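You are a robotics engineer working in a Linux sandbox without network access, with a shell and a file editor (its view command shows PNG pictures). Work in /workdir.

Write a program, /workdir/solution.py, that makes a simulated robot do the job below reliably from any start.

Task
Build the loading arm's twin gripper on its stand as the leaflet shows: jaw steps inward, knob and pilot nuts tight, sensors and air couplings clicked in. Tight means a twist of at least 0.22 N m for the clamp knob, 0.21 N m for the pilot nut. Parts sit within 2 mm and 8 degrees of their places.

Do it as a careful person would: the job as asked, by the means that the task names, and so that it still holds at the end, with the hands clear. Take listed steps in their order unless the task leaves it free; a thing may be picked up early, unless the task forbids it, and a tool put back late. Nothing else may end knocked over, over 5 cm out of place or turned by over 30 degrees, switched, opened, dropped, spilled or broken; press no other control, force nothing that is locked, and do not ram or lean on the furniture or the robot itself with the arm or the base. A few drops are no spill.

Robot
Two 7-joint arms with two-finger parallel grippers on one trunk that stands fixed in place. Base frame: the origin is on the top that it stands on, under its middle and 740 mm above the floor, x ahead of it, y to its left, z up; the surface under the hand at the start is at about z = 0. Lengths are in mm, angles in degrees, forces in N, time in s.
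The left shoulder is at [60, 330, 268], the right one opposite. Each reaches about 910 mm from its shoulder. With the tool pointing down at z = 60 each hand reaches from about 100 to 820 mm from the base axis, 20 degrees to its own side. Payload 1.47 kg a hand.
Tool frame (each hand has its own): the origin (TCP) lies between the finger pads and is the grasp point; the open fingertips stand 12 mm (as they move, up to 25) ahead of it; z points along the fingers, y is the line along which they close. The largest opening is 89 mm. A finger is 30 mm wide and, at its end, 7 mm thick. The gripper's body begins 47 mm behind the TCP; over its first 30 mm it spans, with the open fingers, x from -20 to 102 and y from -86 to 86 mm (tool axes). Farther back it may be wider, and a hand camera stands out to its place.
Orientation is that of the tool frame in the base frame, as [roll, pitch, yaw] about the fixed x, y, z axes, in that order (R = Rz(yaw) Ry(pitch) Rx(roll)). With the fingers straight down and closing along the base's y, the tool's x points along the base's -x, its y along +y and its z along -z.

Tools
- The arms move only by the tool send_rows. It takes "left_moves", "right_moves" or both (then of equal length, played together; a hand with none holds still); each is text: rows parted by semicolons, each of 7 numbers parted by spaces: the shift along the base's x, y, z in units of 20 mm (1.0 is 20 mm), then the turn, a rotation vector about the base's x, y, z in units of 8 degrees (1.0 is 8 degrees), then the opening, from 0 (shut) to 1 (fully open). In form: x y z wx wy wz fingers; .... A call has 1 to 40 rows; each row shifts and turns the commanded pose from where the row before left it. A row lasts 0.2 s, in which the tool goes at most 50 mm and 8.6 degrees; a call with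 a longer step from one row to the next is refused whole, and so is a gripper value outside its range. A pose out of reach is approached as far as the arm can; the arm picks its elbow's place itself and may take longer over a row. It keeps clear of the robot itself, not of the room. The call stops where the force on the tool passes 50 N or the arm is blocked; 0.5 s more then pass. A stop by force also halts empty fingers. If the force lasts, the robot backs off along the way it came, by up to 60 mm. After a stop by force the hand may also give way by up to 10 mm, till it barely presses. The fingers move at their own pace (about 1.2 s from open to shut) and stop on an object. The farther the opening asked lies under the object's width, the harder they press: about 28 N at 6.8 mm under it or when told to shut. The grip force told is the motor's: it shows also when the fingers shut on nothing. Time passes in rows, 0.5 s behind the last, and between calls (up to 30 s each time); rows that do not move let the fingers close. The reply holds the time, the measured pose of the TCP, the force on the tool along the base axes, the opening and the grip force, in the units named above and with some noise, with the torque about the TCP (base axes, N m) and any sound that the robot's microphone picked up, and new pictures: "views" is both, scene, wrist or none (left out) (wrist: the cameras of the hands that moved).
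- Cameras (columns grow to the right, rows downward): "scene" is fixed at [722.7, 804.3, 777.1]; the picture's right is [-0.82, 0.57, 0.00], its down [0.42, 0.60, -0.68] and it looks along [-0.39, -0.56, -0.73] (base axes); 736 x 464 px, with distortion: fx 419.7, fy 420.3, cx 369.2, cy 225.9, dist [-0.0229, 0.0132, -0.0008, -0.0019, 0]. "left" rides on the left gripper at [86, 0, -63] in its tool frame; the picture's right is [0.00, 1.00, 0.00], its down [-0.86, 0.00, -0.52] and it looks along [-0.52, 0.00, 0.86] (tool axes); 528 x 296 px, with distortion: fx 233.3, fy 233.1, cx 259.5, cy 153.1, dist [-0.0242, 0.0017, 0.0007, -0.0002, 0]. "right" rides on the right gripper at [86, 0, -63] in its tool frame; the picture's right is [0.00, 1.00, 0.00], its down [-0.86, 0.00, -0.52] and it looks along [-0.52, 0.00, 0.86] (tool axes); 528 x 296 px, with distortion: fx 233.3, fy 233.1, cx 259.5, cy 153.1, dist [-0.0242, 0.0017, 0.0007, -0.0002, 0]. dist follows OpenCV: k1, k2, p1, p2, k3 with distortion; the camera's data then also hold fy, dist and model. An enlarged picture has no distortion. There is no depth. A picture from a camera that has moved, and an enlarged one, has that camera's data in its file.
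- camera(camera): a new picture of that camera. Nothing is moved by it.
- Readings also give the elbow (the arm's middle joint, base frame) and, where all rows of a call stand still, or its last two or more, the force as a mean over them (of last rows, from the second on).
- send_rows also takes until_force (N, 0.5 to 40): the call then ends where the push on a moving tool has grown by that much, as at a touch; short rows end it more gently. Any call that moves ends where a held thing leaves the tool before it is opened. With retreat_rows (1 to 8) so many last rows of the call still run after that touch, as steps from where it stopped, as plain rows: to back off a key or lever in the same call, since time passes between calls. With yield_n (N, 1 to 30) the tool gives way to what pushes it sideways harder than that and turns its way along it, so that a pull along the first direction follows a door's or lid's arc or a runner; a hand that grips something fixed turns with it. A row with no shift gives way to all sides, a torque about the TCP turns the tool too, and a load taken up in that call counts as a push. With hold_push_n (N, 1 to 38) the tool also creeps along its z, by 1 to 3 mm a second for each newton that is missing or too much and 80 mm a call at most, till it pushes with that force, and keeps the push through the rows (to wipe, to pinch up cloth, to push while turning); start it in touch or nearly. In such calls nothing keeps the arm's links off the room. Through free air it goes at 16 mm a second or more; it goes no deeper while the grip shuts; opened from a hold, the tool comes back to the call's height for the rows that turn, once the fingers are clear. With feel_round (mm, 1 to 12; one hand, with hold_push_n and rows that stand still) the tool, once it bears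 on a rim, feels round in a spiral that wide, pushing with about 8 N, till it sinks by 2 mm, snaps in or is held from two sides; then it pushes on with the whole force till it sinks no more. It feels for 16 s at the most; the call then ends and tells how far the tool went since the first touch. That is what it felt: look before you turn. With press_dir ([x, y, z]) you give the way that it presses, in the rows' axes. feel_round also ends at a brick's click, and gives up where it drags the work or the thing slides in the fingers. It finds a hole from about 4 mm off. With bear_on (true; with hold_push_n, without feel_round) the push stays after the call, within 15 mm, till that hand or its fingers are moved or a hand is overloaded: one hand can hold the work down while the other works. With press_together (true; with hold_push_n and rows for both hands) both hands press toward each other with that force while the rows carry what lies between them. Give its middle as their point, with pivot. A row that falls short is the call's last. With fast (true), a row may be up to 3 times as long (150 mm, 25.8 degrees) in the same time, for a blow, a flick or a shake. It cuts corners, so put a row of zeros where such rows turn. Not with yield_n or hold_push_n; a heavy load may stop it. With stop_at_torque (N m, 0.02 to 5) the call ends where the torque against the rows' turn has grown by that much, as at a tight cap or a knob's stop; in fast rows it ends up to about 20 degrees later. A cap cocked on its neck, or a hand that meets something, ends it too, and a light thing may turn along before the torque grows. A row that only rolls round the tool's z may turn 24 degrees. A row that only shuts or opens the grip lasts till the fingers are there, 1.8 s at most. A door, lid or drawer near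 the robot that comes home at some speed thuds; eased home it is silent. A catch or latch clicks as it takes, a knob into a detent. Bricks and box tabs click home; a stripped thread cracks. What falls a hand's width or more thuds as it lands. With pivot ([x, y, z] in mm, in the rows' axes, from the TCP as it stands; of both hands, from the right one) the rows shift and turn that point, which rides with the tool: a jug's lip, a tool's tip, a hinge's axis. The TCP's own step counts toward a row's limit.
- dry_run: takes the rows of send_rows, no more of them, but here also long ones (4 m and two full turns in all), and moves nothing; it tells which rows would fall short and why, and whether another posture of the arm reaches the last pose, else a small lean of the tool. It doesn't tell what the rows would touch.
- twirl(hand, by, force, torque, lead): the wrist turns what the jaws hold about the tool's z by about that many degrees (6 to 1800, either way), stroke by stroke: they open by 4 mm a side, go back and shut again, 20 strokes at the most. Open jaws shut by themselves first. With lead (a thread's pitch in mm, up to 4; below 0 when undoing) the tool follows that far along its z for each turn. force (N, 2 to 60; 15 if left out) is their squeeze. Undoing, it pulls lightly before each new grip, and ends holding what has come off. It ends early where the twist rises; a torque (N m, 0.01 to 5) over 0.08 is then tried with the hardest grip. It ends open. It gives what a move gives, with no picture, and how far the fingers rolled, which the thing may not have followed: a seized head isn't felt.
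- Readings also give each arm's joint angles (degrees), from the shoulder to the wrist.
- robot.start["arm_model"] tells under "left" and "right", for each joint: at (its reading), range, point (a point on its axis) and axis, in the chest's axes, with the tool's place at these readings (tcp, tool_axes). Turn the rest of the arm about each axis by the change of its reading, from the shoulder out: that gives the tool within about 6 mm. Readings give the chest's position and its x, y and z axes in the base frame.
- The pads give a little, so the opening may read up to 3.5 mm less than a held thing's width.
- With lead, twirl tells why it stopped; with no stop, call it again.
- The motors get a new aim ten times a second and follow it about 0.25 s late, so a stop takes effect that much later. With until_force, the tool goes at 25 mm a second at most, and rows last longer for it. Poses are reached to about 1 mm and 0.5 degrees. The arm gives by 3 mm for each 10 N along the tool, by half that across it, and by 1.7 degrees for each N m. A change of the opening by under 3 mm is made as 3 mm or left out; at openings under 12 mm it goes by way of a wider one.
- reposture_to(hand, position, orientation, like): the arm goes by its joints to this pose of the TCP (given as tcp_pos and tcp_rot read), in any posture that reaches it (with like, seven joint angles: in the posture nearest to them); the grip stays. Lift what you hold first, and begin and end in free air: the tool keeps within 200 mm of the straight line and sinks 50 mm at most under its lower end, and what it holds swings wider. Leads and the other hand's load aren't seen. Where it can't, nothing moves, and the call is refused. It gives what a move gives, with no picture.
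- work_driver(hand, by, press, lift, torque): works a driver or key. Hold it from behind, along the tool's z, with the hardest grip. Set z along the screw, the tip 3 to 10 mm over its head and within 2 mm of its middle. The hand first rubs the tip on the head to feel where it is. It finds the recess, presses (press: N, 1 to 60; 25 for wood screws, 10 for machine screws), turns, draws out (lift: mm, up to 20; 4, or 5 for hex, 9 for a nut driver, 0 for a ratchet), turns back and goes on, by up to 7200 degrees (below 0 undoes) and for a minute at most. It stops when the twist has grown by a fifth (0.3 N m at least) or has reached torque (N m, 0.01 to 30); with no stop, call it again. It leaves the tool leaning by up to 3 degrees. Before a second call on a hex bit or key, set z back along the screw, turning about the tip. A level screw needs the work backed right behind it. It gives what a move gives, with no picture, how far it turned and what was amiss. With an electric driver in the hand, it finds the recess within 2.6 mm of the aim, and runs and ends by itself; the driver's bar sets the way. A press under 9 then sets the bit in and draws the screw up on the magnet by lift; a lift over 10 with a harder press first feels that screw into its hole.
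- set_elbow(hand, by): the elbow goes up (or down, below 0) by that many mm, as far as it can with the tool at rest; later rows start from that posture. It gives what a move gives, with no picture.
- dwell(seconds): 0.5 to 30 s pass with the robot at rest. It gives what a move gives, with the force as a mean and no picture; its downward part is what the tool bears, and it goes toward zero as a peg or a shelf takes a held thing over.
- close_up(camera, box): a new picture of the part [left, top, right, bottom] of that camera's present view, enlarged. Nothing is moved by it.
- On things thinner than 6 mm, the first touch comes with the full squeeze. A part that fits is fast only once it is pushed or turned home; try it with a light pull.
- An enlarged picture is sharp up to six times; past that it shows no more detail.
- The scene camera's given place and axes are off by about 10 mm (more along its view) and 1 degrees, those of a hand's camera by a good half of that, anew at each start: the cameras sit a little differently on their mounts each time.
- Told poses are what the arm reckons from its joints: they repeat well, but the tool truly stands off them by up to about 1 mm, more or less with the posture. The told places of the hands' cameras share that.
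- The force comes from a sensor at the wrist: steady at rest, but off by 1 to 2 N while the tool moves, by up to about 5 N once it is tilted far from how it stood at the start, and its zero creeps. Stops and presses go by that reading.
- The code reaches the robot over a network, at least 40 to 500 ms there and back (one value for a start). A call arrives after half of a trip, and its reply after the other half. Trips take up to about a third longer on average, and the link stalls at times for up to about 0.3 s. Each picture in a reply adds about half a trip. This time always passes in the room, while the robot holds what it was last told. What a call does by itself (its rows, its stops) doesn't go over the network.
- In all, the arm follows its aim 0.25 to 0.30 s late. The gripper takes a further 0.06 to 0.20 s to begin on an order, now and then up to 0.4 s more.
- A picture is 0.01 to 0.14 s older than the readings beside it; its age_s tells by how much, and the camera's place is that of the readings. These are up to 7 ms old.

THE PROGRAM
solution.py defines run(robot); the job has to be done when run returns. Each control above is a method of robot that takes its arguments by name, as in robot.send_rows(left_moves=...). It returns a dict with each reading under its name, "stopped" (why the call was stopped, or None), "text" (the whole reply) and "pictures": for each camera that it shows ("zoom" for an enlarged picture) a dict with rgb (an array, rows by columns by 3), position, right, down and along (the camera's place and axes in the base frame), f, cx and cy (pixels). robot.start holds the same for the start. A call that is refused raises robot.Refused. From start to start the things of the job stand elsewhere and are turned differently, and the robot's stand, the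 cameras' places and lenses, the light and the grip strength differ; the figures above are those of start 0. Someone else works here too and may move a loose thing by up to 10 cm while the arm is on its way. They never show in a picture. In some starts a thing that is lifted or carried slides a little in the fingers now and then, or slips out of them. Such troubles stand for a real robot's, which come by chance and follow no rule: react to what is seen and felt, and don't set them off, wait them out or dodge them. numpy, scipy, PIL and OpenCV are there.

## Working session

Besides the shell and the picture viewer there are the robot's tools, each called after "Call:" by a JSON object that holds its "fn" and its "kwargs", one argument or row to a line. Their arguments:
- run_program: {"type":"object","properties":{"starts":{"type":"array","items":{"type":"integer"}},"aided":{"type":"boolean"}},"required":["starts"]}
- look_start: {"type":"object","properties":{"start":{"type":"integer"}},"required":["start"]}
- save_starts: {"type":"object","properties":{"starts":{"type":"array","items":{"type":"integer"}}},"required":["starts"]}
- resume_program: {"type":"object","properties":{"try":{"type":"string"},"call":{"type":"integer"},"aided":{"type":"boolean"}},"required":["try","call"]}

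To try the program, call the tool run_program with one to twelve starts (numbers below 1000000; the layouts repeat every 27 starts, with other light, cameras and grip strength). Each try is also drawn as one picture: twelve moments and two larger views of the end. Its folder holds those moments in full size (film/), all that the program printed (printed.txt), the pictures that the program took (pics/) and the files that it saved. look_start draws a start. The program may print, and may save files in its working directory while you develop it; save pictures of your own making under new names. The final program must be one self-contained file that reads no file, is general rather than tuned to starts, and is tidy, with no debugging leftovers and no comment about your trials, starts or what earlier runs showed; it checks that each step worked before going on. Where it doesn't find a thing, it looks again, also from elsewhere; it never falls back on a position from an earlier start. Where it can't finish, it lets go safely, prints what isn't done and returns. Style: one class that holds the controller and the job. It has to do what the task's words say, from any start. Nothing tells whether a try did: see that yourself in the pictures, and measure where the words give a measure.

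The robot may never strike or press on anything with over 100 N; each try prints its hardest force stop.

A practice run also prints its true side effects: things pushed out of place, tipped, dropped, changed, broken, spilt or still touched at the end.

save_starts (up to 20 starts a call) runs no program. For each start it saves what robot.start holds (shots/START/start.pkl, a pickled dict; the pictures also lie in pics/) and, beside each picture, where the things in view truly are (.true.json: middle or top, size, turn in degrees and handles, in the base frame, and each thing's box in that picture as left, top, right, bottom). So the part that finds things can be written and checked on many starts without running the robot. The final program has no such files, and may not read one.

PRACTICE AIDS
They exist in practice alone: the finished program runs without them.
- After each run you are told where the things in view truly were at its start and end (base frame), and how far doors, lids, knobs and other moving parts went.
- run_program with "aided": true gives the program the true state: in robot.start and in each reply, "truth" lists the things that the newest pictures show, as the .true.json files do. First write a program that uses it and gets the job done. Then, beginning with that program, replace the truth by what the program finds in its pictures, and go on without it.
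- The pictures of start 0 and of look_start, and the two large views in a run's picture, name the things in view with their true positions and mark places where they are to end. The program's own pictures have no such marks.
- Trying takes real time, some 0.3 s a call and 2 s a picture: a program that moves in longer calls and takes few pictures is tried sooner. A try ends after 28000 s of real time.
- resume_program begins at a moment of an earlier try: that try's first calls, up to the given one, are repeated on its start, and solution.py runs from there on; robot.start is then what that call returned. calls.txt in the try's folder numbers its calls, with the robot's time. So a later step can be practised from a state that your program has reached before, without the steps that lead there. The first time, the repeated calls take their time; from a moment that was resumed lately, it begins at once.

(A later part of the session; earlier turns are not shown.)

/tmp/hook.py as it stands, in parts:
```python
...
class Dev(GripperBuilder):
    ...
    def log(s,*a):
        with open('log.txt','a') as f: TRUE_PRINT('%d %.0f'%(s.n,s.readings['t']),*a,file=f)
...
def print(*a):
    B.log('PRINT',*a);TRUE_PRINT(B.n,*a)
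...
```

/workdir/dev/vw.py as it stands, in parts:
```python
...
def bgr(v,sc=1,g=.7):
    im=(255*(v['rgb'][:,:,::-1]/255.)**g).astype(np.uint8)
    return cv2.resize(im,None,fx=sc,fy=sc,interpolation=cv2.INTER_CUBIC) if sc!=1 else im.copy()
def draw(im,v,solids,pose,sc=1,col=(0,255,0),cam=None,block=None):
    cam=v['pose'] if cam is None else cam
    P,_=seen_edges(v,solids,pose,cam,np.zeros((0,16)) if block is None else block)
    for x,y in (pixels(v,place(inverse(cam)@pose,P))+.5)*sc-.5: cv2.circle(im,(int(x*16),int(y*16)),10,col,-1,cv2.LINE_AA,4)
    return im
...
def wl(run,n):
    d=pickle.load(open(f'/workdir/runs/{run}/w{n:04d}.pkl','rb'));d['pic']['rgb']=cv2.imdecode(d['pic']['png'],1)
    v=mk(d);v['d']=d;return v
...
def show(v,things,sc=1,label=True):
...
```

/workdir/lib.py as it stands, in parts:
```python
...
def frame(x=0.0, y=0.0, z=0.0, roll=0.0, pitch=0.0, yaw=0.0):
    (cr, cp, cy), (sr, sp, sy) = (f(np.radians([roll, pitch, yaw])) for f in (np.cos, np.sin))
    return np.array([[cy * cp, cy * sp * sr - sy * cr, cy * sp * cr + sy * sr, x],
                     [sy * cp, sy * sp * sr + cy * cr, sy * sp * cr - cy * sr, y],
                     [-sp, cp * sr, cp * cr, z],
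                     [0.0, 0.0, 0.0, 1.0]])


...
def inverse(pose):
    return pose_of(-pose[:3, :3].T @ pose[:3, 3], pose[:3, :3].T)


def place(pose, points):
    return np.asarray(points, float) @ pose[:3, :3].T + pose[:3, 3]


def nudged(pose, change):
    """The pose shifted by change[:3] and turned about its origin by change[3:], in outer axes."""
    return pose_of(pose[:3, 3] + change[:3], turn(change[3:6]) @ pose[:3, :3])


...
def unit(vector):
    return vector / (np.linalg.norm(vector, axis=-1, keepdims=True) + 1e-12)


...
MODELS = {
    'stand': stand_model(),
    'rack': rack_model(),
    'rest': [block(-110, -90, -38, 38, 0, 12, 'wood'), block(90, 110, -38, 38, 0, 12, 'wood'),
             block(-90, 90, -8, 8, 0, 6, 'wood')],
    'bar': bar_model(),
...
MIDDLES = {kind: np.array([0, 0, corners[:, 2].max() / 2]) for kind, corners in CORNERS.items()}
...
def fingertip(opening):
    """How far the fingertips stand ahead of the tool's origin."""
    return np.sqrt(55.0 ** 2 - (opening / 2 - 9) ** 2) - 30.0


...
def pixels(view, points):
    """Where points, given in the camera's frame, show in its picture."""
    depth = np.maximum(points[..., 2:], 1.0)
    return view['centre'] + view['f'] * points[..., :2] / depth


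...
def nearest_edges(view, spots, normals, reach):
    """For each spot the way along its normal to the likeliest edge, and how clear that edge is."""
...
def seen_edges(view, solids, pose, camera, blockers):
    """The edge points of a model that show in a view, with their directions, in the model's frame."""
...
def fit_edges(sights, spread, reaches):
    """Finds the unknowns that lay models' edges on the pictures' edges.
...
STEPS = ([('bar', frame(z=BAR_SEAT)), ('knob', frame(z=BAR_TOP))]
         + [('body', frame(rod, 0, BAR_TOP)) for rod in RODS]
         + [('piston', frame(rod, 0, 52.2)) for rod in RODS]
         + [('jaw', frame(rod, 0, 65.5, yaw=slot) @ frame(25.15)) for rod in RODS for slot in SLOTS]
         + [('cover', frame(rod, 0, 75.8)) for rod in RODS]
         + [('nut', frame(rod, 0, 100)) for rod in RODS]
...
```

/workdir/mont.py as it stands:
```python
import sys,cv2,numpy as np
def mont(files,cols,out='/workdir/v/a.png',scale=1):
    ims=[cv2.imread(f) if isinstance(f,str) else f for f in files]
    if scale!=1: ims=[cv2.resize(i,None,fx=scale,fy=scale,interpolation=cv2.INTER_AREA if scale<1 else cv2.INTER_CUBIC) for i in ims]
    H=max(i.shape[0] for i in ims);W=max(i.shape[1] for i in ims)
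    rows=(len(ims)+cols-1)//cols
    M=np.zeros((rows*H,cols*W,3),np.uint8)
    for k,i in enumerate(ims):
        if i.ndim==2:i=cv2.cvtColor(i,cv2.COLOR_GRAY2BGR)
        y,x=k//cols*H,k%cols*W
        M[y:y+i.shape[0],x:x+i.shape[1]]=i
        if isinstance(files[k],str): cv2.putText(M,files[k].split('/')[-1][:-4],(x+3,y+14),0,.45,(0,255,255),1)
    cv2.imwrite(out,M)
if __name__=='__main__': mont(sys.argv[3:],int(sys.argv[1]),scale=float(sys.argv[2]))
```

```bash
cd /workdir && cat > dev/t1.py <<'E'
from vw import *
from mont import mont
ims=[]
for run,n in [('012_start5',108),('012_start2',445),('012_start0',237)]:
    v=wl(run,n);h=v['d']['held']
    pose=v['tool']@h['pose']
    c=pixels(v,place(inverse(v['pose']),place(pose,MIDDLES[h['kind']])))
    im=bgr(v,2);a=im.copy();draw(im,v,MODELS[h['kind']],pose,2)
    x,y=(c*2).astype(int);r=200
    pad=lambda i:cv2.copyMakeBorder(i,r,r,r,r,0)[y:y+2*r,x:x+2*r]
    ims+=[pad(a),pad(im)]
mont(ims[0::2]+ims[1::2],3)
E
./py dev/t1.py; grep -A22 "^98 \|^99 " runs/012_start5/log.txt | cut -c1-220| head -40; grep -B8 -A25 "^332 .*PRINT" runs/012_start2/log.txt | cut -c1-240
```

```text
98 408  . send_ 1  [423.1 325.9  79.9] F [0.2, 0.1, -0.2] w 67.7 J3 -8 J7 17 
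99 410  . send_ 8  [422.9 326.  186. ] F [0.1, 0.3, -0.1] w 67.7 J3 -7 J7 18 
100 410 STAND [ 0.84 -0.55  0.13] 0.17
100 410 CHECK body [(0.65, [0.1, 0.6]), (0.62, [1.4, 0.6]), (0.31, [5.7, 0.8]), (0.37, [9.6, 0.8])]
100 410 STEP 3 body real 768 cpu 79
101 412  . send_ 5  [530.5 390.8 100.1] F [0.1, 0.1, 0.1] w 88.4 J3 -13 J7 -14 
102 412 INSPECT body[-197   23    0] y160 t0 e0.52 c0.88 -> body[-197   22    0] y160 t0 e0.46 c0.62
102 412 GRASP left body direct cost 9 lean 0 open 68 [530.1 390.9  39.2]
103 416  . send_ 5  [530.5 390.6  94.4] F [0.0, 0.0, 0.1] w 67.7 J3 -12 J7 -14 
104 419  . send_ 11 {'until_force': 7} [529.8 390.3  39.3] F [0.1, 0.0, 0.0] w 67.7 J3 -11 J7 -16 
105 421  . send_ 1  [530.3 389.9  39.4] F [0.1, -0.3, 0.2] w 58.0 J3 -11 J7 -16 
106 423  . send_ 6  [530.  390.3 106.9] F [0.2, -0.1, -2.4] w 58.0 J3 -12 J7 -13 
107 426  . send_ 12  [312.7 202.9 174.7] F [0.3, 0.2, -2.3] w 58.0 J3 1 J7 -19 
108 426 HELD  [-0.  0. -0.] [-0.  -0.  -0.1] 0.17
108 426 STAND [-0.22 -0.09  0.31] 0.11
108 426 SEAT [313.3 202.5  79.4] lean 0
109 429  . send_ 2  [313.5 202.6 159.5] F [-0.1, 0.1, -2.1] w 58.0 J3 1 J7 -18 
110 430  . send_ 34 {'until_force': 12} [314.5 201.7 158.5] F [0.0, 0.2, -2.3] w 58.0 J3 1 J7 -18 ['stopped in row 4 (left hand): force']
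111 440  . send_ 3 {'hold_push_n': 12, 'feel_round': 3} [313.8 202.   83.8] F [0.1, 0.1, -2.0] w 58.0 J3 2 J7 -17 ['the left tool went since the first touch: [-1.0, 0.6, -71.3]', 'stopped in row 3 (left hand): it sank an
112 441  . send_ 4 {'until_force': 14} [313.9 202.   83.7] F [-0.8, 0.3, -0.8] w 58.0 J3 3 J7 -17 ['stopped in row 4 (left hand): force']
113 449  . send_ 3 {'hold_push_n': 12, 'feel_round': 3} [314.2 203.   78.5] F [-0.1, -0.5, -1.6] w 57.6 J3 3 J7 -15 ['the left tool went since the first touch: [0.2, 1.2, -5.1]', 'stopped in row 3 (left hand): it sank an
114 450  . send_ 2 {'until_force': 14} [314.6 202.7  78.3] F [-2.6, 0.8, 5.0] w 57.6 J3 3 J7 -15 
115 451  . send_ 1  [314.7 202.7  78.4] F [0.2, 0.3, 0.0] w 67.7 J3 3 J7 -15 
116 454  . send_ 8  [314.3 202.9 181.8] F [0.1, 0.3, -0.2] w 67.7 J3 2 J7 -15 
326 1248  . send_ 22  [ 323.2 -122.    89.1] F [0.7, -0.5, -0.5] w 88.8 J3 7 J7 53 
327 1248 INSPECT coupling[333 215  10] y-50 t93 e0.67 c0.28 -> coupling[332 215  10] y-50 t93 e0.72 c0.61
327 1248 GRASP left coupling move cost 131 lean 3 open 23 [ 324.2 -122.3   27.8]
328 1249  . send_ 5  [ 324.  -123.    81.8] F [0.9, -0.4, -0.5] w 22.7 J3 7 J7 53 
329 1252  . send_ 11 {'until_force': 7} [ 325.1 -122.7   27.7] F [1.0, -0.4, -0.2] w 22.7 J3 5 J7 52 
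330 1254  . send_ 1  [ 325.1 -123.    28.2] F [1.2, -0.5, 0.0] w 14.1 J3 5 J7 52 
331 1255  . send_ 6  [ 324.5 -122.9   96.8] F [0.8, -0.6, -0.9] w 14.1 J3 6 J7 52 
332 1261  . send_ 26  [465.5 586.3  96.1] F [0.9, -0.2, -0.1] w 0.0 J3 -27 J7 -39 ['stopped in row 23 (left hand): the held thing left the tool; the commanded pose is now the measured one']
332 1261 PRINT Setback: the coupling slipped out of the fingers.
333 1262  . send_ 1  [465.7 585.9  95.9] F [1.0, -0.4, 0.0] w 8.0 J3 -27 J7 -39 
334 1264  . send_ 6  [465.3 586.3 165.6] F [1.1, -1.0, -0.3] w 8.0 J3 -28 J7 -35 
334 1264 STEP 16 coupling real 2888 cpu 173
335 1265  . send_ 4  [460.9 631.8 241.5] F [0.6, -0.1, -0.1] w 88.8 J3 -30 J7 -50 
336 1266  . set_e 1 {'by': 250} [461.  631.5 241.3] F [0.9, -0.2, -0.6] w 88.8 J3 -30 J7 -50 ['left OOR: row 1']
339 1270  . send_ 14  [482.  602.7 217. ] F [0.6, -0.3, -0.6] w 88.8 J3 -24 J7 -138 
342 1273  . send_ 10  [447.9 614.3 216.5] F [1.2, -0.5, -0.2] w 88.8 J3 -28 J7 -84 
343 1274  . set_e 1 {'by': 250} [448.  614.2 216.4] F [1.4, -0.6, 0.0] w 88.8 J3 -28 J7 -84 ['left OOR: row 1']
345 1274 SEARCH left 113 {'rack': 1, 'rest': 1, 'coupling': 2, 'sensor': 2}
346 1284  . send_ 10  [467.8 581.9  89. ] F [0.9, -0.6, -0.6] w 88.8 J3 -30 J7 -13 
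347 1285  . set_e 1 {'by': 250} [467.6 581.9  89.3] F [1.4, -0.4, -0.4] w 88.8 J3 -30 J7 -13 ['left OOR: row 1']
348 1285 INSPECT coupling[-254 -163   10] y-18 t93 e0.74 c0.50 -> coupling[-253 -164   10] y-20 t93 e0.68 c0.77
348 1285 GRASP left coupling move cost 129 lean 3 open 23 [467.6 580.7  27.8]
349 1287  . send_ 5  [467.9 580.9  81.6] F [1.0, -0.5, -0.5] w 22.7 J3 -30 J7 -15 
350 1290  . send_ 11 {'until_force': 7} [467.3 581.2  27.7] F [1.3, -0.4, -0.5] w 22.7 J3 -26 J7 -19 
351 1291  . send_ 1  [467.2 581.1  27.5] F [1.3, -0.6, -0.4] w 12.8 J3 -26 J7 -19 
352 1293  . send_ 6  [467.2 581.   95.5] F [0.8, 0.1, -0.9] w 12.8 J3 -30 J7 -14 
353 1296  . send_ 11  [530.6 495.   95.1] F [0.7, -0.5, -0.4] w 12.8 J3 -33 J7 55 
354 1297  . set_e 1 {'by': 250} [530.6 494.8  95.9] F [0.7, -0.7, -0.9] w 12.8 J3 -14 J7 62 ['left OOR: row 1']
355 1300  . send_ 11 {'until_force': 9} [530.4 494.4  41.3] F [0.4, -0.5, -0.5] w 12.8 J3 -10 J7 61 
356 1303  . send_ 14 {'until_force': 4} [530.7 494.7  27.3] F [0.3, -0.6, 2.2] w 12.8 J3 -10 J7 60 
357 1304  . send_ 1  [530.2 494.9  25.9] F [1.0, -0.8, -0.6] w 22.7 J3 -10 J7 60 
358 1306  . send_ 6  [531.1 494.8  88.5] F [1.1, -0.4, -0.8] w 22.7 J3 -11 J7 62 
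359 1315  . send_ 31  [530.6 497.1  88.6] F [1.4, -0.3, -0.5] w 88.8 J3 18 J7 -138 
360 1315 INSPECT coupling[-247  -16    9] y43 t93 e0.00 c0.00 -> coupling[-248  -16   10] y45 t93 e0.67 c0.59
```

View /workdir/v/a.png

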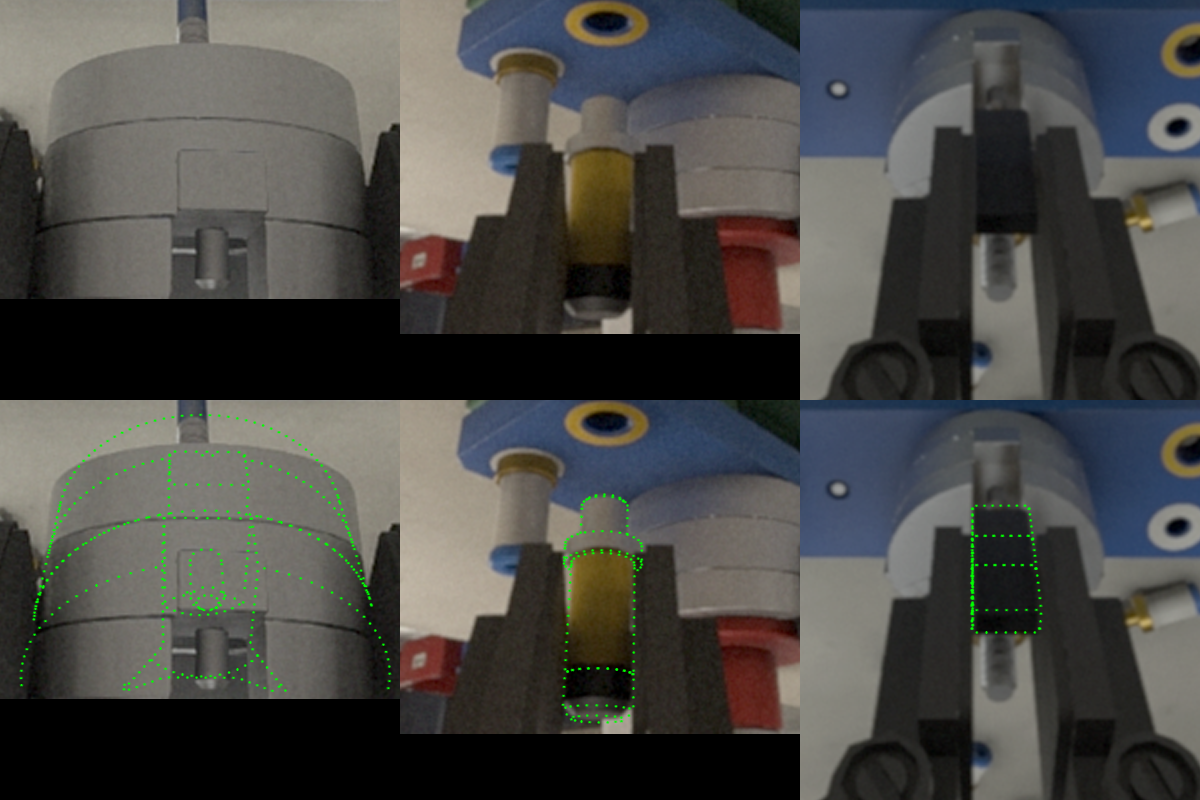

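```bash
cd /workdir && cat > dev/t2.py <<'E'
from vw import *
import re,time,sys
def see_held(view,held,width):
    kind=held['kind'];pivot=frame(z=fingertip(width)-6)
    def fitted(start,spread):
        def shifted(change):
            return pivot@nudged(frame(),start+change)@inverse(pivot)@held['pose']
        sight=view,MODELS[kind],view['fingers'],lambda change:(view['tool']@shifted(change),view['pose'])
        change,shares=fit_edges([sight],spread+[2 if kind=='body' else 0.05],[2.5,2,1.5,1,1,0.7])
        return shares[0],start+change
    kept=fitted(np.zeros(6),[0.5,0.2,0.3,0.05,0.3])
    fits=[fitted(np.array([0,0,z,0,t,0.]),[0.15+abs(t)/40,0.2,2,0.05,3]) for z in (0,4,8) for t in (-24,-16,-8,0,8,16,24)]
    fits.sort(key=lambda f:-f[0])
    return kept,fits
for run in sys.argv[1:]:
    for l in open(f'/workdir/runs/{run}/log.txt'):
        if ' HELD ' in l:
            n=int(l.split()[0]);v=wl(run,n);h=v['d']['held'];t=time.time()
            k,f=see_held(v,h,v['opening'])
            far=[x for x in f if abs(x[1][2])>1.2 or abs(x[1][4])>2.5]
            print(run,n,h['kind'],'%.2f'%k[0],k[1][[0,2,4]].round(1),'| best %.2f'%f[0][0],f[0][1][[0,2,4]].round(1),'| far %.2f'%far[0][0],far[0][1][[0,2,4]].round(1),'%.1fs'%(time.time()-t),'***' if far[0][0]>k[0] else '',flush=True)
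E
(./py dev/t2.py 012_start0 012_start2 > /tmp/a.txt &  ./py dev/t2.py 012_start5 012_start7 > /tmp/b.txt; wait); cat /tmp/a.txt /tmp/b.txt | sed 's/012_start//'
```

```text
0 58 bar 0.62 [-0.2 -0.1  0.1] | best 0.62 [-0.  -0.3  0.2] | far 0.23 [ 0.  -1.3  5.9] 1.1s 
0 72 knob 0.42 [-0.5 -0.3 -0. ] | best 0.45 [-0.  -0.7 -0.7] | far 0.41 [-0.  -0.8  2.9] 0.2s 
0 89 body 0.51 [-0.1 -0.2  0.2] | best 0.52 [ 0.  -0.3  0.4] | far 0.28 [ 0.2 -0.2 -4.4] 0.8s 
0 102 body 0.52 [-0.3 -0.3  0. ] | best 0.53 [ 0.  -0.8  0.1] | far 0.41 [-0.  -0.1  2.5] 0.7s 
0 115 piston 0.67 [-0.2 -0.1  0.1] | best 0.73 [-0.  -0.3  1. ] | far 0.52 [-0.1 -0.1  5.3] 0.2s 
0 128 piston 0.72 [-0.4 -0.2  0.1] | best 0.72 [-0.  -0.7  0.2] | far 0.46 [-0.1 -0.4  5.6] 0.2s 
0 141 jaw 0.39 [-0.2 -0.1 -0. ] | best 0.46 [-0.3  6.5 23.9] | far 0.46 [-0.3  6.5 23.9] 0.2s ***
0 156 jaw 0.47 [-0.3 -0.  -0. ] | best 0.50 [-0.   4.6 -0.8] | far 0.50 [-0.   4.6 -0.8] 0.2s ***
0 185 jaw 0.46 [-0.3 -0.1 -0. ] | best 0.50 [ -0.1   3.3 -24.3] | far 0.50 [ -0.1   3.3 -24.3] 0.2s ***
0 210 jaw 0.57 [-0.1  0.  -0. ] | best 0.58 [0.  8.2 8. ] | far 0.58 [0.  8.2 8. ] 0.2s ***
0 237 jaw 0.38 [-0.2 -0.1 -0. ] | best 0.48 [-0.3  6.4 24.1] | far 0.48 [-0.3  6.4 24.1] 0.2s ***
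0 253 jaw 0.63 [-0.1 -0.  -0. ] | best 0.63 [-0.  -0.2 -0.9] | far 0.62 [-0.  -0.5 -7. ] 0.2s 
0 279 jaw 0.53 [-0.2 -0.  -0. ] | best 0.56 [-0.   7.7  7.9] | far 0.56 [-0.   7.7  7.9] 0.2s ***
0 292 cover 0.60 [-0.8 -0.1 -0. ] | best 0.52 [-0.1 -1.  -0.5] | far 0.46 [-0.  -0.2 -6.6] 0.3s 
0 305 cover 0.60 [-0.5 -0.1  0. ] | best 0.58 [-0.  -0.6  0.4] | far 0.49 [-0.  -0.2 -3.4] 0.3s 
0 319 nut 0.66 [-0.5 -0.2  0. ] | best 0.65 [-0.  -0.6  0.3] | far 0.46 [-0.1 -0.3 -6.8] 0.2s 
0 393 nut 0.63 [-0.3 -0.1  0. ] | best 0.62 [-0.  -0.4  0.3] | far 0.46 [-0.1 -0.2 -5.8] 0.2s 
0 423 coupling 0.60 [ 0.  0. -0.] | best 0.60 [-0.   0.3 -1.1] | far 0.53 [ 0.   0.7 -5.1] 0.2s 
0 455 coupling 0.55 [-0.1  0.  -0. ] | best 0.55 [-0.   0.2 -0.7] | far 0.46 [ 0.   0.6 -6.4] 0.2s 
0 485 sensor 0.52 [-0.1 -0.  -0. ] | best 0.54 [-0.  0. -1.] | far 0.44 [-0.   2.9 -7. ] 0.2s 
2 60 bar 0.59 [ 0.  -0.1 -0.1] | best 0.59 [-0.  -0.3 -0.1] | far 0.25 [ 0.   7.3 -8. ] 1.1s 
2 80 knob 0.44 [-0.2 -0.1 -0. ] | best 0.44 [ 0.  -0.4 -0.5] | far 0.41 [-0.  -0.6  3.6] 0.2s 
2 97 body 0.53 [-0.2 -0.4  0.2] | best 0.55 [ 0.  -0.7  0.2] | far 0.43 [-0.2  0.6  2.8] 0.8s 
2 110 body 0.54 [-0.6 -0.4  0.1] | best 0.54 [-0.1 -1.1  0.3] | far 0.39 [ 0.1 -0.4 -3. ] 0.8s 
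2 123 piston 0.63 [-0.4 -0.2  0.1] | best 0.67 [-0.  -0.7  0.5] | far 0.51 [-0.1 -0.4  6.5] 0.2s 
2 136 piston 0.73 [-0.3 -0.2  0.1] | best 0.74 [-0.  -0.5  0.3] | far 0.51 [-0.1 -0.2  5. ] 0.2s 
2 149 jaw 0.56 [-0.3 -0.1 -0. ] | best 0.54 [-0.  -0.4 -0.4] | far 0.52 [-0.   7.6  7.7] 0.2s 
2 165 jaw 0.46 [-0.3 -0.1 -0. ] | best 0.45 [-0.  -0.9 -0.5] | far 0.41 [-0.   7.1  7.6] 0.2s 
2 178 jaw 0.69 [-0.2 -0.  -0. ] | best 0.71 [-0.  -0.5 -1.3] | far 0.67 [ 0.  -0.3 -6.2] 0.2s 
2 208 jaw 0.46 [-0.2 -0.1 -0. ] | best 0.51 [-0.  -0.4 -1. ] | far 0.45 [-0.   7.3  8. ] 0.2s 
2 232 jaw 0.41 [-0.3 -0.1 -0. ] | best 0.46 [-0.  -1.  -0.5] | far 0.46 [-0.1 -1.2 -6.8] 0.2s ***
2 258 jaw 0.64 [-0.  0. -0.] | best 0.64 [-0.   0.1 -0.6] | far 0.63 [ 0.   0.7 -7.4] 0.2s 
2 273 cover 0.63 [-0.5 -0.1 -0. ] | best 0.61 [-0.1 -0.6 -0.3] | far 0.41 [-0.4 -1.1 11.3] 0.3s 
2 286 cover 0.62 [-0.8 -0.2  0. ] | best 0.56 [-0.1 -1.  -0.1] | far 0.48 [-0.1 -0.4 -5.3] 0.3s 
2 300 nut 0.64 [ 0.2  0.1 -0. ] | best 0.65 [ 0.   0.2 -0.4] | far 0.53 [-0.1  0.2 -4.8] 0.2s 
2 317 nut 0.63 [-0.3 -0.2  0. ] | best 0.63 [-0.  -0.6  0. ] | far 0.50 [-0.1 -0.7 -7.9] 0.2s 
2 366 coupling 0.53 [-0.  0. -0.] | best 0.57 [ 0.   0.2 -1.5] | far 0.55 [ 0.1  0.8 -5.3] 0.2s ***
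2 398 coupling 0.59 [-0.1 -0.  -0. ] | best 0.58 [-0.  -0.  -0.5] | far 0.51 [ 0.   0.6 -4.7] 0.2s 
2 445 sensor 0.50 [ 0.2  0.1 -0. ] | best 0.63 [-0.   1.2 -2. ] | far 0.48 [ 0.   4.2 -7.7] 0.2s 
5 60 bar 0.61 [ 0.2  0.  -0. ] | best 0.60 [ 0.   0.1 -0. ] | far 0.27 [ 0.1  0.5 -5.8] 1.1s 
5 79 knob 0.43 [-0.4 -0.3 -0. ] | best 0.46 [ 0.  -0.6 -0.6] | far 0.38 [-0.  -0.9  3.8] 0.2s 
5 95 body 0.56 [-0.3 -0.4  0.3] | best 0.58 [-0.  -0.7  0.5] | far 0.49 [-0.2  0.3  2.6] 0.8s 
5 108 body 0.17 [-0. -0. -0.] | best 0.18 [ 1.   7.4 22.2] | far 0.18 [ 1.   7.4 22.2] 0.7s ***
5 125 piston 0.72 [-0.1 -0.1  0.1] | best 0.73 [-0.  -0.1  0.5] | far 0.54 [-0.1 -0.3  5.7] 0.2s 
5 138 piston 0.69 [-0.3 -0.2  0.1] | best 0.71 [-0.  -0.6  0.4] | far 0.51 [-0.1 -0.7  5.3] 0.2s 
5 151 jaw 0.50 [-0.1 -0.  -0. ] | best 0.56 [0.  9.2 0. ] | far 0.56 [0.  9.2 0. ] 0.2s ***
5 164 jaw 0.55 [-0.3 -0.1 -0. ] | best 0.52 [-0.  -0.2  6.6] | far 0.52 [-0.  -0.2  6.6] 0.2s 
5 180 jaw 0.45 [-0.2 -0.1 -0. ] | best 0.46 [-0.  -0.2 -0.7] | far 0.45 [-0.   4.2 15.7] 0.2s ***
5 205 jaw 0.42 [-0.3 -0.1 -0. ] | best 0.51 [ -0.   -0.8 -24. ] | far 0.51 [ -0.   -0.8 -24. ] 0.2s ***
5 232 jaw 0.43 [-0.4 -0.1 -0. ] | best 0.50 [  0.   -0.8 -24.5] | far 0.50 [  0.   -0.8 -24.5] 0.2s ***
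5 259 jaw 0.62 [-0.4 -0.1 -0. ] | best 0.62 [-0.  -0.6 -0.2] | far 0.60 [-0.   4.7 24.2] 0.2s 
5 274 cover 0.63 [-0.5 -0.   0. ] | best 0.59 [-0.1 -0.4  0.1] | far 0.54 [-0.3 -0.3  3.2] 0.3s 
5 298 cover 0.64 [-0.7 -0.1  0. ] | best 0.57 [-0.1 -0.7  0.4] | far 0.53 [-0.3 -0.6  3.1] 0.3s 
5 313 nut 0.66 [-0.6 -0.2  0. ] | best 0.66 [-0.  -0.7  0.3] | far 0.46 [-0.  -0.6  3.8] 0.2s 
7 63 bar 0.68 [ 0.1 -0.1  0. ] | best 0.68 [ 0.  -0.3 -0. ] | far 0.28 [-0.   4.2 -7.2] 1.1s 
7 94 knob 0.49 [-0.4 -0.2 -0. ] | best 0.52 [ 0.  -0.6 -0.9] | far 0.46 [-0.  -0.8  2.9] 0.2s 
7 112 body 0.63 [-0.  -0.3  0.1] | best 0.64 [ 0.  -0.4  0.2] | far 0.31 [ 0.  -0.3 -5.4] 0.8s 
7 138 body 0.60 [-0.1 -0.3  0.2] | best 0.62 [ 0.  -0.4  0.5] | far 0.29 [ 0.  -0.3 -5.1] 0.8s 
7 152 piston 0.72 [-0.3 -0.2  0.1] | best 0.76 [ 0.  -0.5  0.9] | far 0.62 [-0.1 -0.3  4.7] 0.2s 
7 167 piston 0.68 [-0.3 -0.2  0.1] | best 0.73 [ 0.  -0.5  0.9] | far 0.59 [-0.1 -0.4  5.8] 0.4s 
7 181 jaw 0.56 [-0.4 -0.1 -0. ] | best 0.60 [-0.  -0.8 -0.1] | far 0.54 [-0.   7.6  8. ] 0.2s 
7 195 jaw 0.66 [-0.3 -0.1 -0. ] | best 0.66 [-0.  -0.5 -0.5] | far 0.59 [-0.  -0.2 -7.9] 0.2s 
7 208 jaw 0.74 [-0.4 -0.1 -0. ] | best 0.73 [-0.  -0.7 -0.3] | far 0.66 [-0.1 -0.5  6.3] 0.2s 
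7 223 jaw 0.70 [-0.2 -0.1 -0. ] | best 0.70 [-0.  -0.5 -1.1] | far 0.66 [-0.  -0.4 -6.4] 0.2s 
7 236 jaw 0.72 [-0.4 -0.1 -0. ] | best 0.72 [-0.  -0.8 -1. ] | far 0.69 [-0.  -0.4 -6.4] 0.2s 
7 253 jaw 0.65 [-0.3 -0.1 -0. ] | best 0.66 [-0.  -0.5 -0.2] | far 0.61 [-0.1  3.7 23.9] 0.2s 
7 267 cover 0.72 [-0.4 -0.2 -0. ] | best 0.73 [-0.  -0.6 -0.2] | far 0.62 [-0.1 -0.7  3.3] 0.2s 
7 281 cover 0.74 [-0.2 -0.1  0. ] | best 0.74 [-0.  -0.3  0.1] | far 0.46 [-0.3 -0.9 11.6] 0.2s 
7 294 nut 0.70 [-0.3 -0.1 -0. ] | best 0.71 [-0.  -0.5 -0.1] | far 0.54 [ -0.1  -0.1 -15.1] 0.2s 
7 310 nut 0.75 [-0.4 -0.2 -0. ] | best 0.76 [-0.  -0.6 -0.1] | far 0.55 [-0.  -0.2 -6.6] 0.2s 
7 328 coupling 0.73 [-0.4 -0.2 -0. ] | best 0.74 [-0.  -0.6 -0.7] | far 0.66 [ 0.  -0.2 -4.4] 0.2s 
7 356 coupling 0.70 [-0.2 -0.1 -0. ] | best 0.70 [-0.  -0.2 -0.8] | far 0.63 [-0.  -1.   9.2] 0.2s 
7 373 sensor 0.64 [-0.2 -0.1 -0. ] | best 0.64 [-0.  -0.2 -0.9] | far 0.59 [ 0.1  0.5 -5.5] 0.2s 
7 402 sensor 0.61 [-0.2 -0.  -0. ] | best 0.65 [-0.  -0.  -1.7] | far 0.61 [ 0.   0.2 -4.9] 0.2s 
```

```bash
cd /workdir && cat > dev/t3.py <<'E'
from vw import *
from mont import mont
v=wl('012_start5',108);h=v['d']['held'];print(h['pose'].round(1),v['opening'])
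pivot=frame(z=fingertip(v['opening'])-6)
def fitted(start,spread):
    def shifted(change): return pivot@nudged(frame(),start+change)@inverse(pivot)@h['pose']
    sight=v,MODELS['body'],v['fingers'],lambda change:(v['tool']@shifted(change),v['pose'])
    change,shares=fit_edges([sight],spread,[4,3,2.5,2,1.5,1,1,0.7])
    return shares[0],start+change,shifted(change)
F=[fitted(np.array([x,0,z,0,t,0.]),[3,.3,3,.3,5,2]) for x in (-5,0,5) for z in (-8,-4,0,4) for t in (-10,0,10,20,30)]
F.sort(key=lambda f:-f[0])
for f in F[:5]: print(round(f[0],2),f[1].round(1))
im=bgr(v,2);draw(im,v,MODELS['body'],v['tool']@F[0][2],2)
v2=wl('012_start5',102);im2=show(v2,v2['d']['things'],2)
mont([im,im2],1)
E
./py dev/t3.py
```

```text
[[ 0.   1.   0.  -7.2]
 [ 1.  -0.   0.  -0. ]
 [ 0.  -0.  -1.  39.4]
 [ 0.   0.   0.   1. ]] 58.0
0.65 [-3.3  0.2 -2.5 -0.  29.7  2.3]
0.65 [-3.1  0.2 -2.7 -0.  29.6  2.3]
0.63 [-2.6  0.2 -3.6 -0.  28.3  2.3]
0.63 [-2.8  0.2 -3.4 -0.  28.3  2.3]
0.62 [-2.4  0.1 -4.2  0.  29.3  2.3]
```

View /workdir/v/a.png

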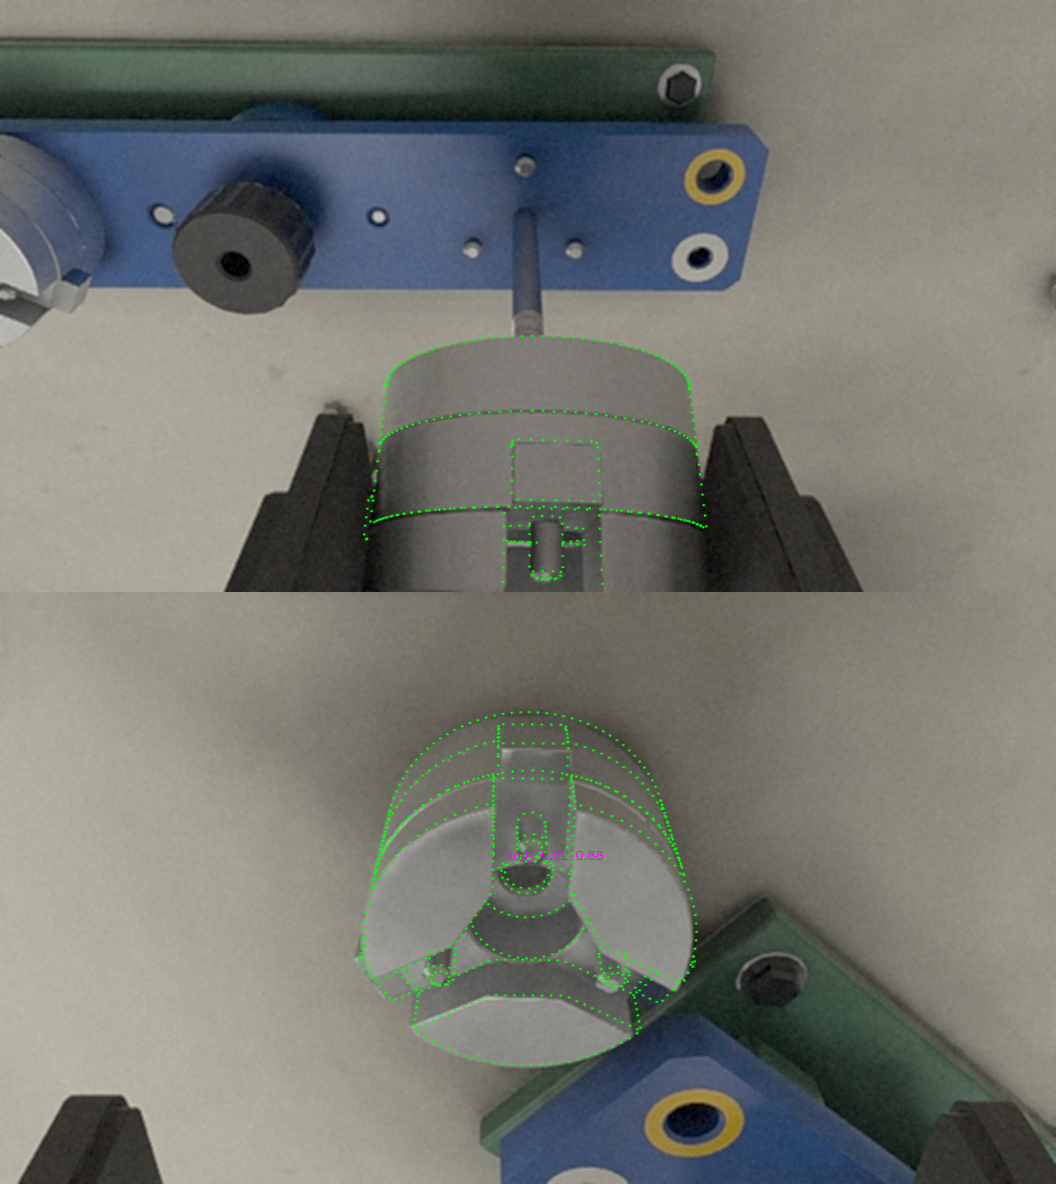

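```bash
cd /workdir && cat > dev/t2.py <<'E'
from vw import *
import re,time,sys
def matched(view,kind,pose):
    pts,dirs=seen_edges(view,MODELS[kind],pose,view['pose'],view['fingers'])
    if len(pts)<5: return 0
    tc=inverse(view['pose'])@pose
    local=place(tc,pts);spots=pixels(view,local)
    step=(pixels(view,place(tc,pts+0.1*dirs))-spots)*10
    scale=view['f']/np.median(local[:,2])
    normals=unit(step)[:,::-1]*[-1,1]
    miss,cl=nearest_edges(view,spots,normals,max(2.,.7*scale))
    good=cl*np.exp(-(miss/max(1.3,.4*scale))**2)
    w=np.abs(normals[:,1])**2*np.linalg.norm(step,axis=1)/scale
    return (good*w).sum(),w.sum()
def see_held(view,held,width):
    kind=held['kind'];pivot=frame(z=fingertip(width)-6)
    def fitted(start,spread):
        def shifted(change):
            return pivot@nudged(frame(),start+change)@inverse(pivot)@held['pose']
        sight=view,MODELS[kind],view['fingers'],lambda change:(view['tool']@shifted(change),view['pose'])
        change,shares=fit_edges([sight],spread+[2 if kind=='body' else 0.05],[2.5,2,1.5,1,1,0.7])
        m=matched(view,kind,view['tool']@shifted(change))
        return m[0]-BIAS*m[1],start+change,m[0]/m[1],shares[0]
    kept=fitted(np.zeros(6),[0.5,0.2,0.3,0.05,0.3])
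    fits=[fitted(np.array([0,0,z,0,t,0.]),[0.15+abs(t)/40,0.2,2,0.05,3]) for z in (0,4,8) for t in (-24,-16,-8,0,8,16,24)]
    fits.sort(key=lambda f:-f[0])
    return kept,fits
BIAS=0.1
for run in sys.argv[1:]:
    for l in open(f'/workdir/runs/{run}/log.txt'):
        if ' HELD ' in l:
            n=int(l.split()[0]);v=wl(run,n);h=v['d']['held'];t=time.time()
            if h['kind'] not in('jaw','knob','coupling','sensor'): continue
            k,f=see_held(v,h,v['opening'])
            out='%s %d %s kept %.0f (%.2f) best x%.2f %s'%(run[-1],n,h['kind'],k[0],k[2],f[0][0]/k[0],f[0][1][[2,4]].round(1))
            for z,t in((3,0),(2,8),(5,-10)):
                pv=frame(z=fingertip(v['opening'])-6)
                k,f=see_held(v,dict(h,pose=pv@inverse(frame(z=z,pitch=t))@inverse(pv)@h['pose']),v['opening'])
                out+=' | x%.2f %s'%(f[0][0]/k[0],f[0][1][[2,4]].round(0))
            print(out,flush=True)
E
(./py dev/t2.py 012_start0 012_start2 > /tmp/a.txt &  ./py dev/t2.py 012_start5 012_start7 > /tmp/b.txt; wait); cat /tmp/a.txt /tmp/b.txt | sort -k3,3 -s
```

```text
0 423 coupling kept 35 (0.61) best x1.08 [ 0.3 -1.1] | x4.61 [ 3. -1.] | x4.32 [2. 7.] | x3.53 [4. 8.]
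0 455 coupling kept 30 (0.55) best x1.04 [ 0.2 -0.7] | x2.92 [ 3. -1.] | x3.39 [3. 7.] | x2.23 [4. 8.]
2 366 coupling kept 25 (0.48) best x1.19 [ 0.2 -1.5] | x4.03 [ 3. -2.] | x2.66 [ 2. 16.] | x3.21 [5. 0.]
2 398 coupling kept 31 (0.55) best x1.00 [-0.  -0.5] | x5.06 [ 3. -1.] | x2.89 [ 0. 14.] | x3.60 [ 4. -8.]
7 328 coupling kept 43 (0.73) best x1.05 [-0.6 -0.7] | x1.78 [ 3. -1.] | x1.56 [0. 9.] | x2.10 [  4. -10.]
7 356 coupling kept 42 (0.71) best x1.07 [-1.   9.2] | x3.44 [2. 9.] | x2.08 [ 1. 10.] | x2.93 [  5. -10.]
0 141 jaw kept 10 (0.29) best x1.44 [ -0.6 -23.1] | x-26.23 [  0. -16.] | x1.41 [-1. -8.] | x11.19 [  4. -16.]
0 156 jaw kept 20 (0.42) best x0.98 [-0.4 -0.5] | x11.60 [  0. -24.] | x1.32 [ -0. -16.] | x14.59 [ 5. -8.]
0 185 jaw kept 18 (0.39) best x1.03 [-0.5 -0.6] | x4.22 [3. 7.] | x1.37 [1. 7.] | x11.59 [  3. -24.]
0 210 jaw kept 22 (0.46) best x0.98 [-0.1 -0.4] | x8.30 [3. 0.] | x1.52 [2. 7.] | x5.50 [ 5. -8.]
0 237 jaw kept 9 (0.29) best x1.49 [ -2.  -15.5] | x-156.05 [ -0. -16.] | x2.95 [-1. -8.] | x4.75 [  4. -10.]
0 253 jaw kept 21 (0.44) best x1.03 [-0.2 -0.9] | x4.61 [ -0. -15.] | x1.33 [1. 8.] | x6.14 [  1. -25.]
0 279 jaw kept 22 (0.45) best x1.02 [-0.4 -0.8] | x3.82 [ 3. -0.] | x1.51 [  5. -24.] | x6.04 [  3. -24.]
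2 149 jaw kept 17 (0.46) best x1.08 [-0.4 -0.4] | x7.49 [ 3. -1.] | x1.70 [1. 8.] | x6.46 [ 4. -9.]
2 165 jaw kept 13 (0.35) best x1.43 [ -0.7 -23.1] | x2.59 [ 2. -1.] | x1.31 [ -0. -15.] | x2.25 [ 4. -9.]
2 178 jaw kept 28 (0.54) best x1.03 [-0.5 -1.3] | x1.36 [ 3. -1.] | x1.55 [0. 8.] | x3.10 [  1. -25.]
2 208 jaw kept 14 (0.38) best x1.52 [-0.4 -1. ] | x8.93 [ 3. -1.] | x1.93 [ 9. 16.] | x6.81 [  4. -10.]
2 232 jaw kept 13 (0.36) best x1.25 [-1.2 -6.8] | x6.57 [  0. -16.] | x1.08 [ 0. -0.] | x3.42 [  4. -10.]
2 258 jaw kept 28 (0.55) best x1.00 [ 0.1 -0.6] | x7.15 [ 3. -1.] | x1.87 [2. 7.] | x3.39 [ 5. -9.]
5 151 jaw kept 16 (0.41) best x1.05 [8.1 8.3] | x26.49 [  0. -18.] | x2.99 [-0. -9.] | x3.52 [ 5. -9.]
5 164 jaw kept 21 (0.51) best x1.06 [-0.6 -0.2] | x2.73 [  0. -24.] | x1.32 [  0. -24.] | x6.37 [  3. -15.]
5 180 jaw kept 11 (0.37) best x1.19 [-0.2 -0.7] | x11.71 [  4. -23.] | x4.99 [  3. -15.] | x2.61 [-1. 24.]
5 205 jaw kept 18 (0.46) best x1.11 [ -0.8 -24. ] | x7.77 [  1. -24.] | x1.54 [  0. -16.] | x6.89 [ 4. -9.]
5 232 jaw kept 19 (0.49) best x1.34 [-1.1  0.1] | x5.78 [  1. -24.] | x1.51 [  1. -24.] | x16.71 [ 4. -9.]
5 259 jaw kept 27 (0.54) best x1.07 [-0.6 -0.2] | x4.03 [2. 0.] | x1.38 [1. 8.] | x3.16 [ 5. -8.]
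7 181 jaw kept 15 (0.40) best x1.30 [-0.8 -0.1] | x22.88 [ 2. -0.] | x1.71 [1. 8.] | x5.76 [ 4. -9.]
7 195 jaw kept 29 (0.58) best x1.03 [-0.5 -0.5] | x2.85 [  0. -23.] | x1.28 [ -0. -15.] | x3.18 [ 5. -9.]
7 208 jaw kept 34 (0.65) best x1.01 [-0.7 -0.3] | x5.16 [ 2. -0.] | x1.55 [1. 8.] | x4.37 [ 4. -9.]
7 223 jaw kept 30 (0.57) best x1.04 [-0.5 -1.1] | x1.32 [ 3. -1.] | x1.67 [1. 7.] | x2.52 [  4. -14.]
7 236 jaw kept 34 (0.64) best x1.04 [-0.8 -1. ] | x1.40 [4. 7.] | x1.40 [1. 8.] | x3.94 [ 4. -9.]
7 253 jaw kept 26 (0.53) best x1.10 [-0.5 -0.2] | x5.94 [ 3. -0.] | x2.51 [1. 8.] | x3.88 [ 4. -8.]
0 72 knob kept 37 (0.46) best x1.12 [-0.7 -0.7] | x3.36 [ 2. -1.] | x6.78 [1. 7.] | x8.35 [  4. -11.]
2 80 knob kept 41 (0.49) best x1.03 [-0.4 -0.5] | x2.11 [ 3. -1.] | x5.19 [2. 7.] | x9.66 [ 5. -8.]
5 79 knob kept 36 (0.46) best x1.02 [-0.6 -0.6] | x1.62 [ 2. -1.] | x2.63 [1. 6.] | x2.78 [ 4. -2.]
7 94 knob kept 41 (0.51) best x1.12 [-0.6 -0.9] | x2.04 [ 2. -1.] | x4.67 [1. 7.] | x53.53 [  5. -11.]
0 485 sensor kept 31 (0.56) best x1.07 [ 0. -1.] | x3.67 [ 3. -1.] | x12.81 [2. 7.] | x5.34 [  5. -13.]
2 445 sensor kept 19 (0.39) best x1.86 [ 1.2 -2. ] | x11.23 [ 4. -2.] | x5.96 [3. 6.] | x5.48 [  7. -14.]
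7 373 sensor kept 37 (0.67) best x1.02 [-0.2 -0.9] | x3.94 [ 3. -1.] | x8.32 [2. 7.] | x3.24 [4. 1.]
7 402 sensor kept 34 (0.61) best x1.09 [-0.  -1.7] | x2.30 [ 3. -4.] | x10.56 [1. 7.] | x6.19 [  5. -14.]
```

```bash
cd /workdir && cat > dev/t1.py <<'E'
from vw import *
from mont import mont
ims=[]
for run in ['012_start0','012_start2','012_start5','012_start7']:
    for l in open(f'/workdir/runs/{run}/log.txt'):
        if 'CHECK jaw' in l:
            n=int(l.split()[0]);v=wl(run,n);d=v['d'];kind,seat=STEPS[d['built']]
            pose=d['stand']@seat
            c=pixels(v,place(inverse(v['pose']),place(pose,MIDDLES[kind])))
            im=bgr(v,1)
            x,y=(c).astype(int);r=100
            a=cv2.copyMakeBorder(im,r,r,r,r,0)[y:y+2*r,x:x+2*r].copy()
            cv2.putText(a,'%s %d %s'%(run[-1],n,' '.join(__import__('re').findall(r'\((0\.\d+)',l))),(2,12),0,.36,(0,255,255),1)
            ims.append(a)
mont(ims,7)
E
./py dev/t1.py
```

```text
(no output)
```

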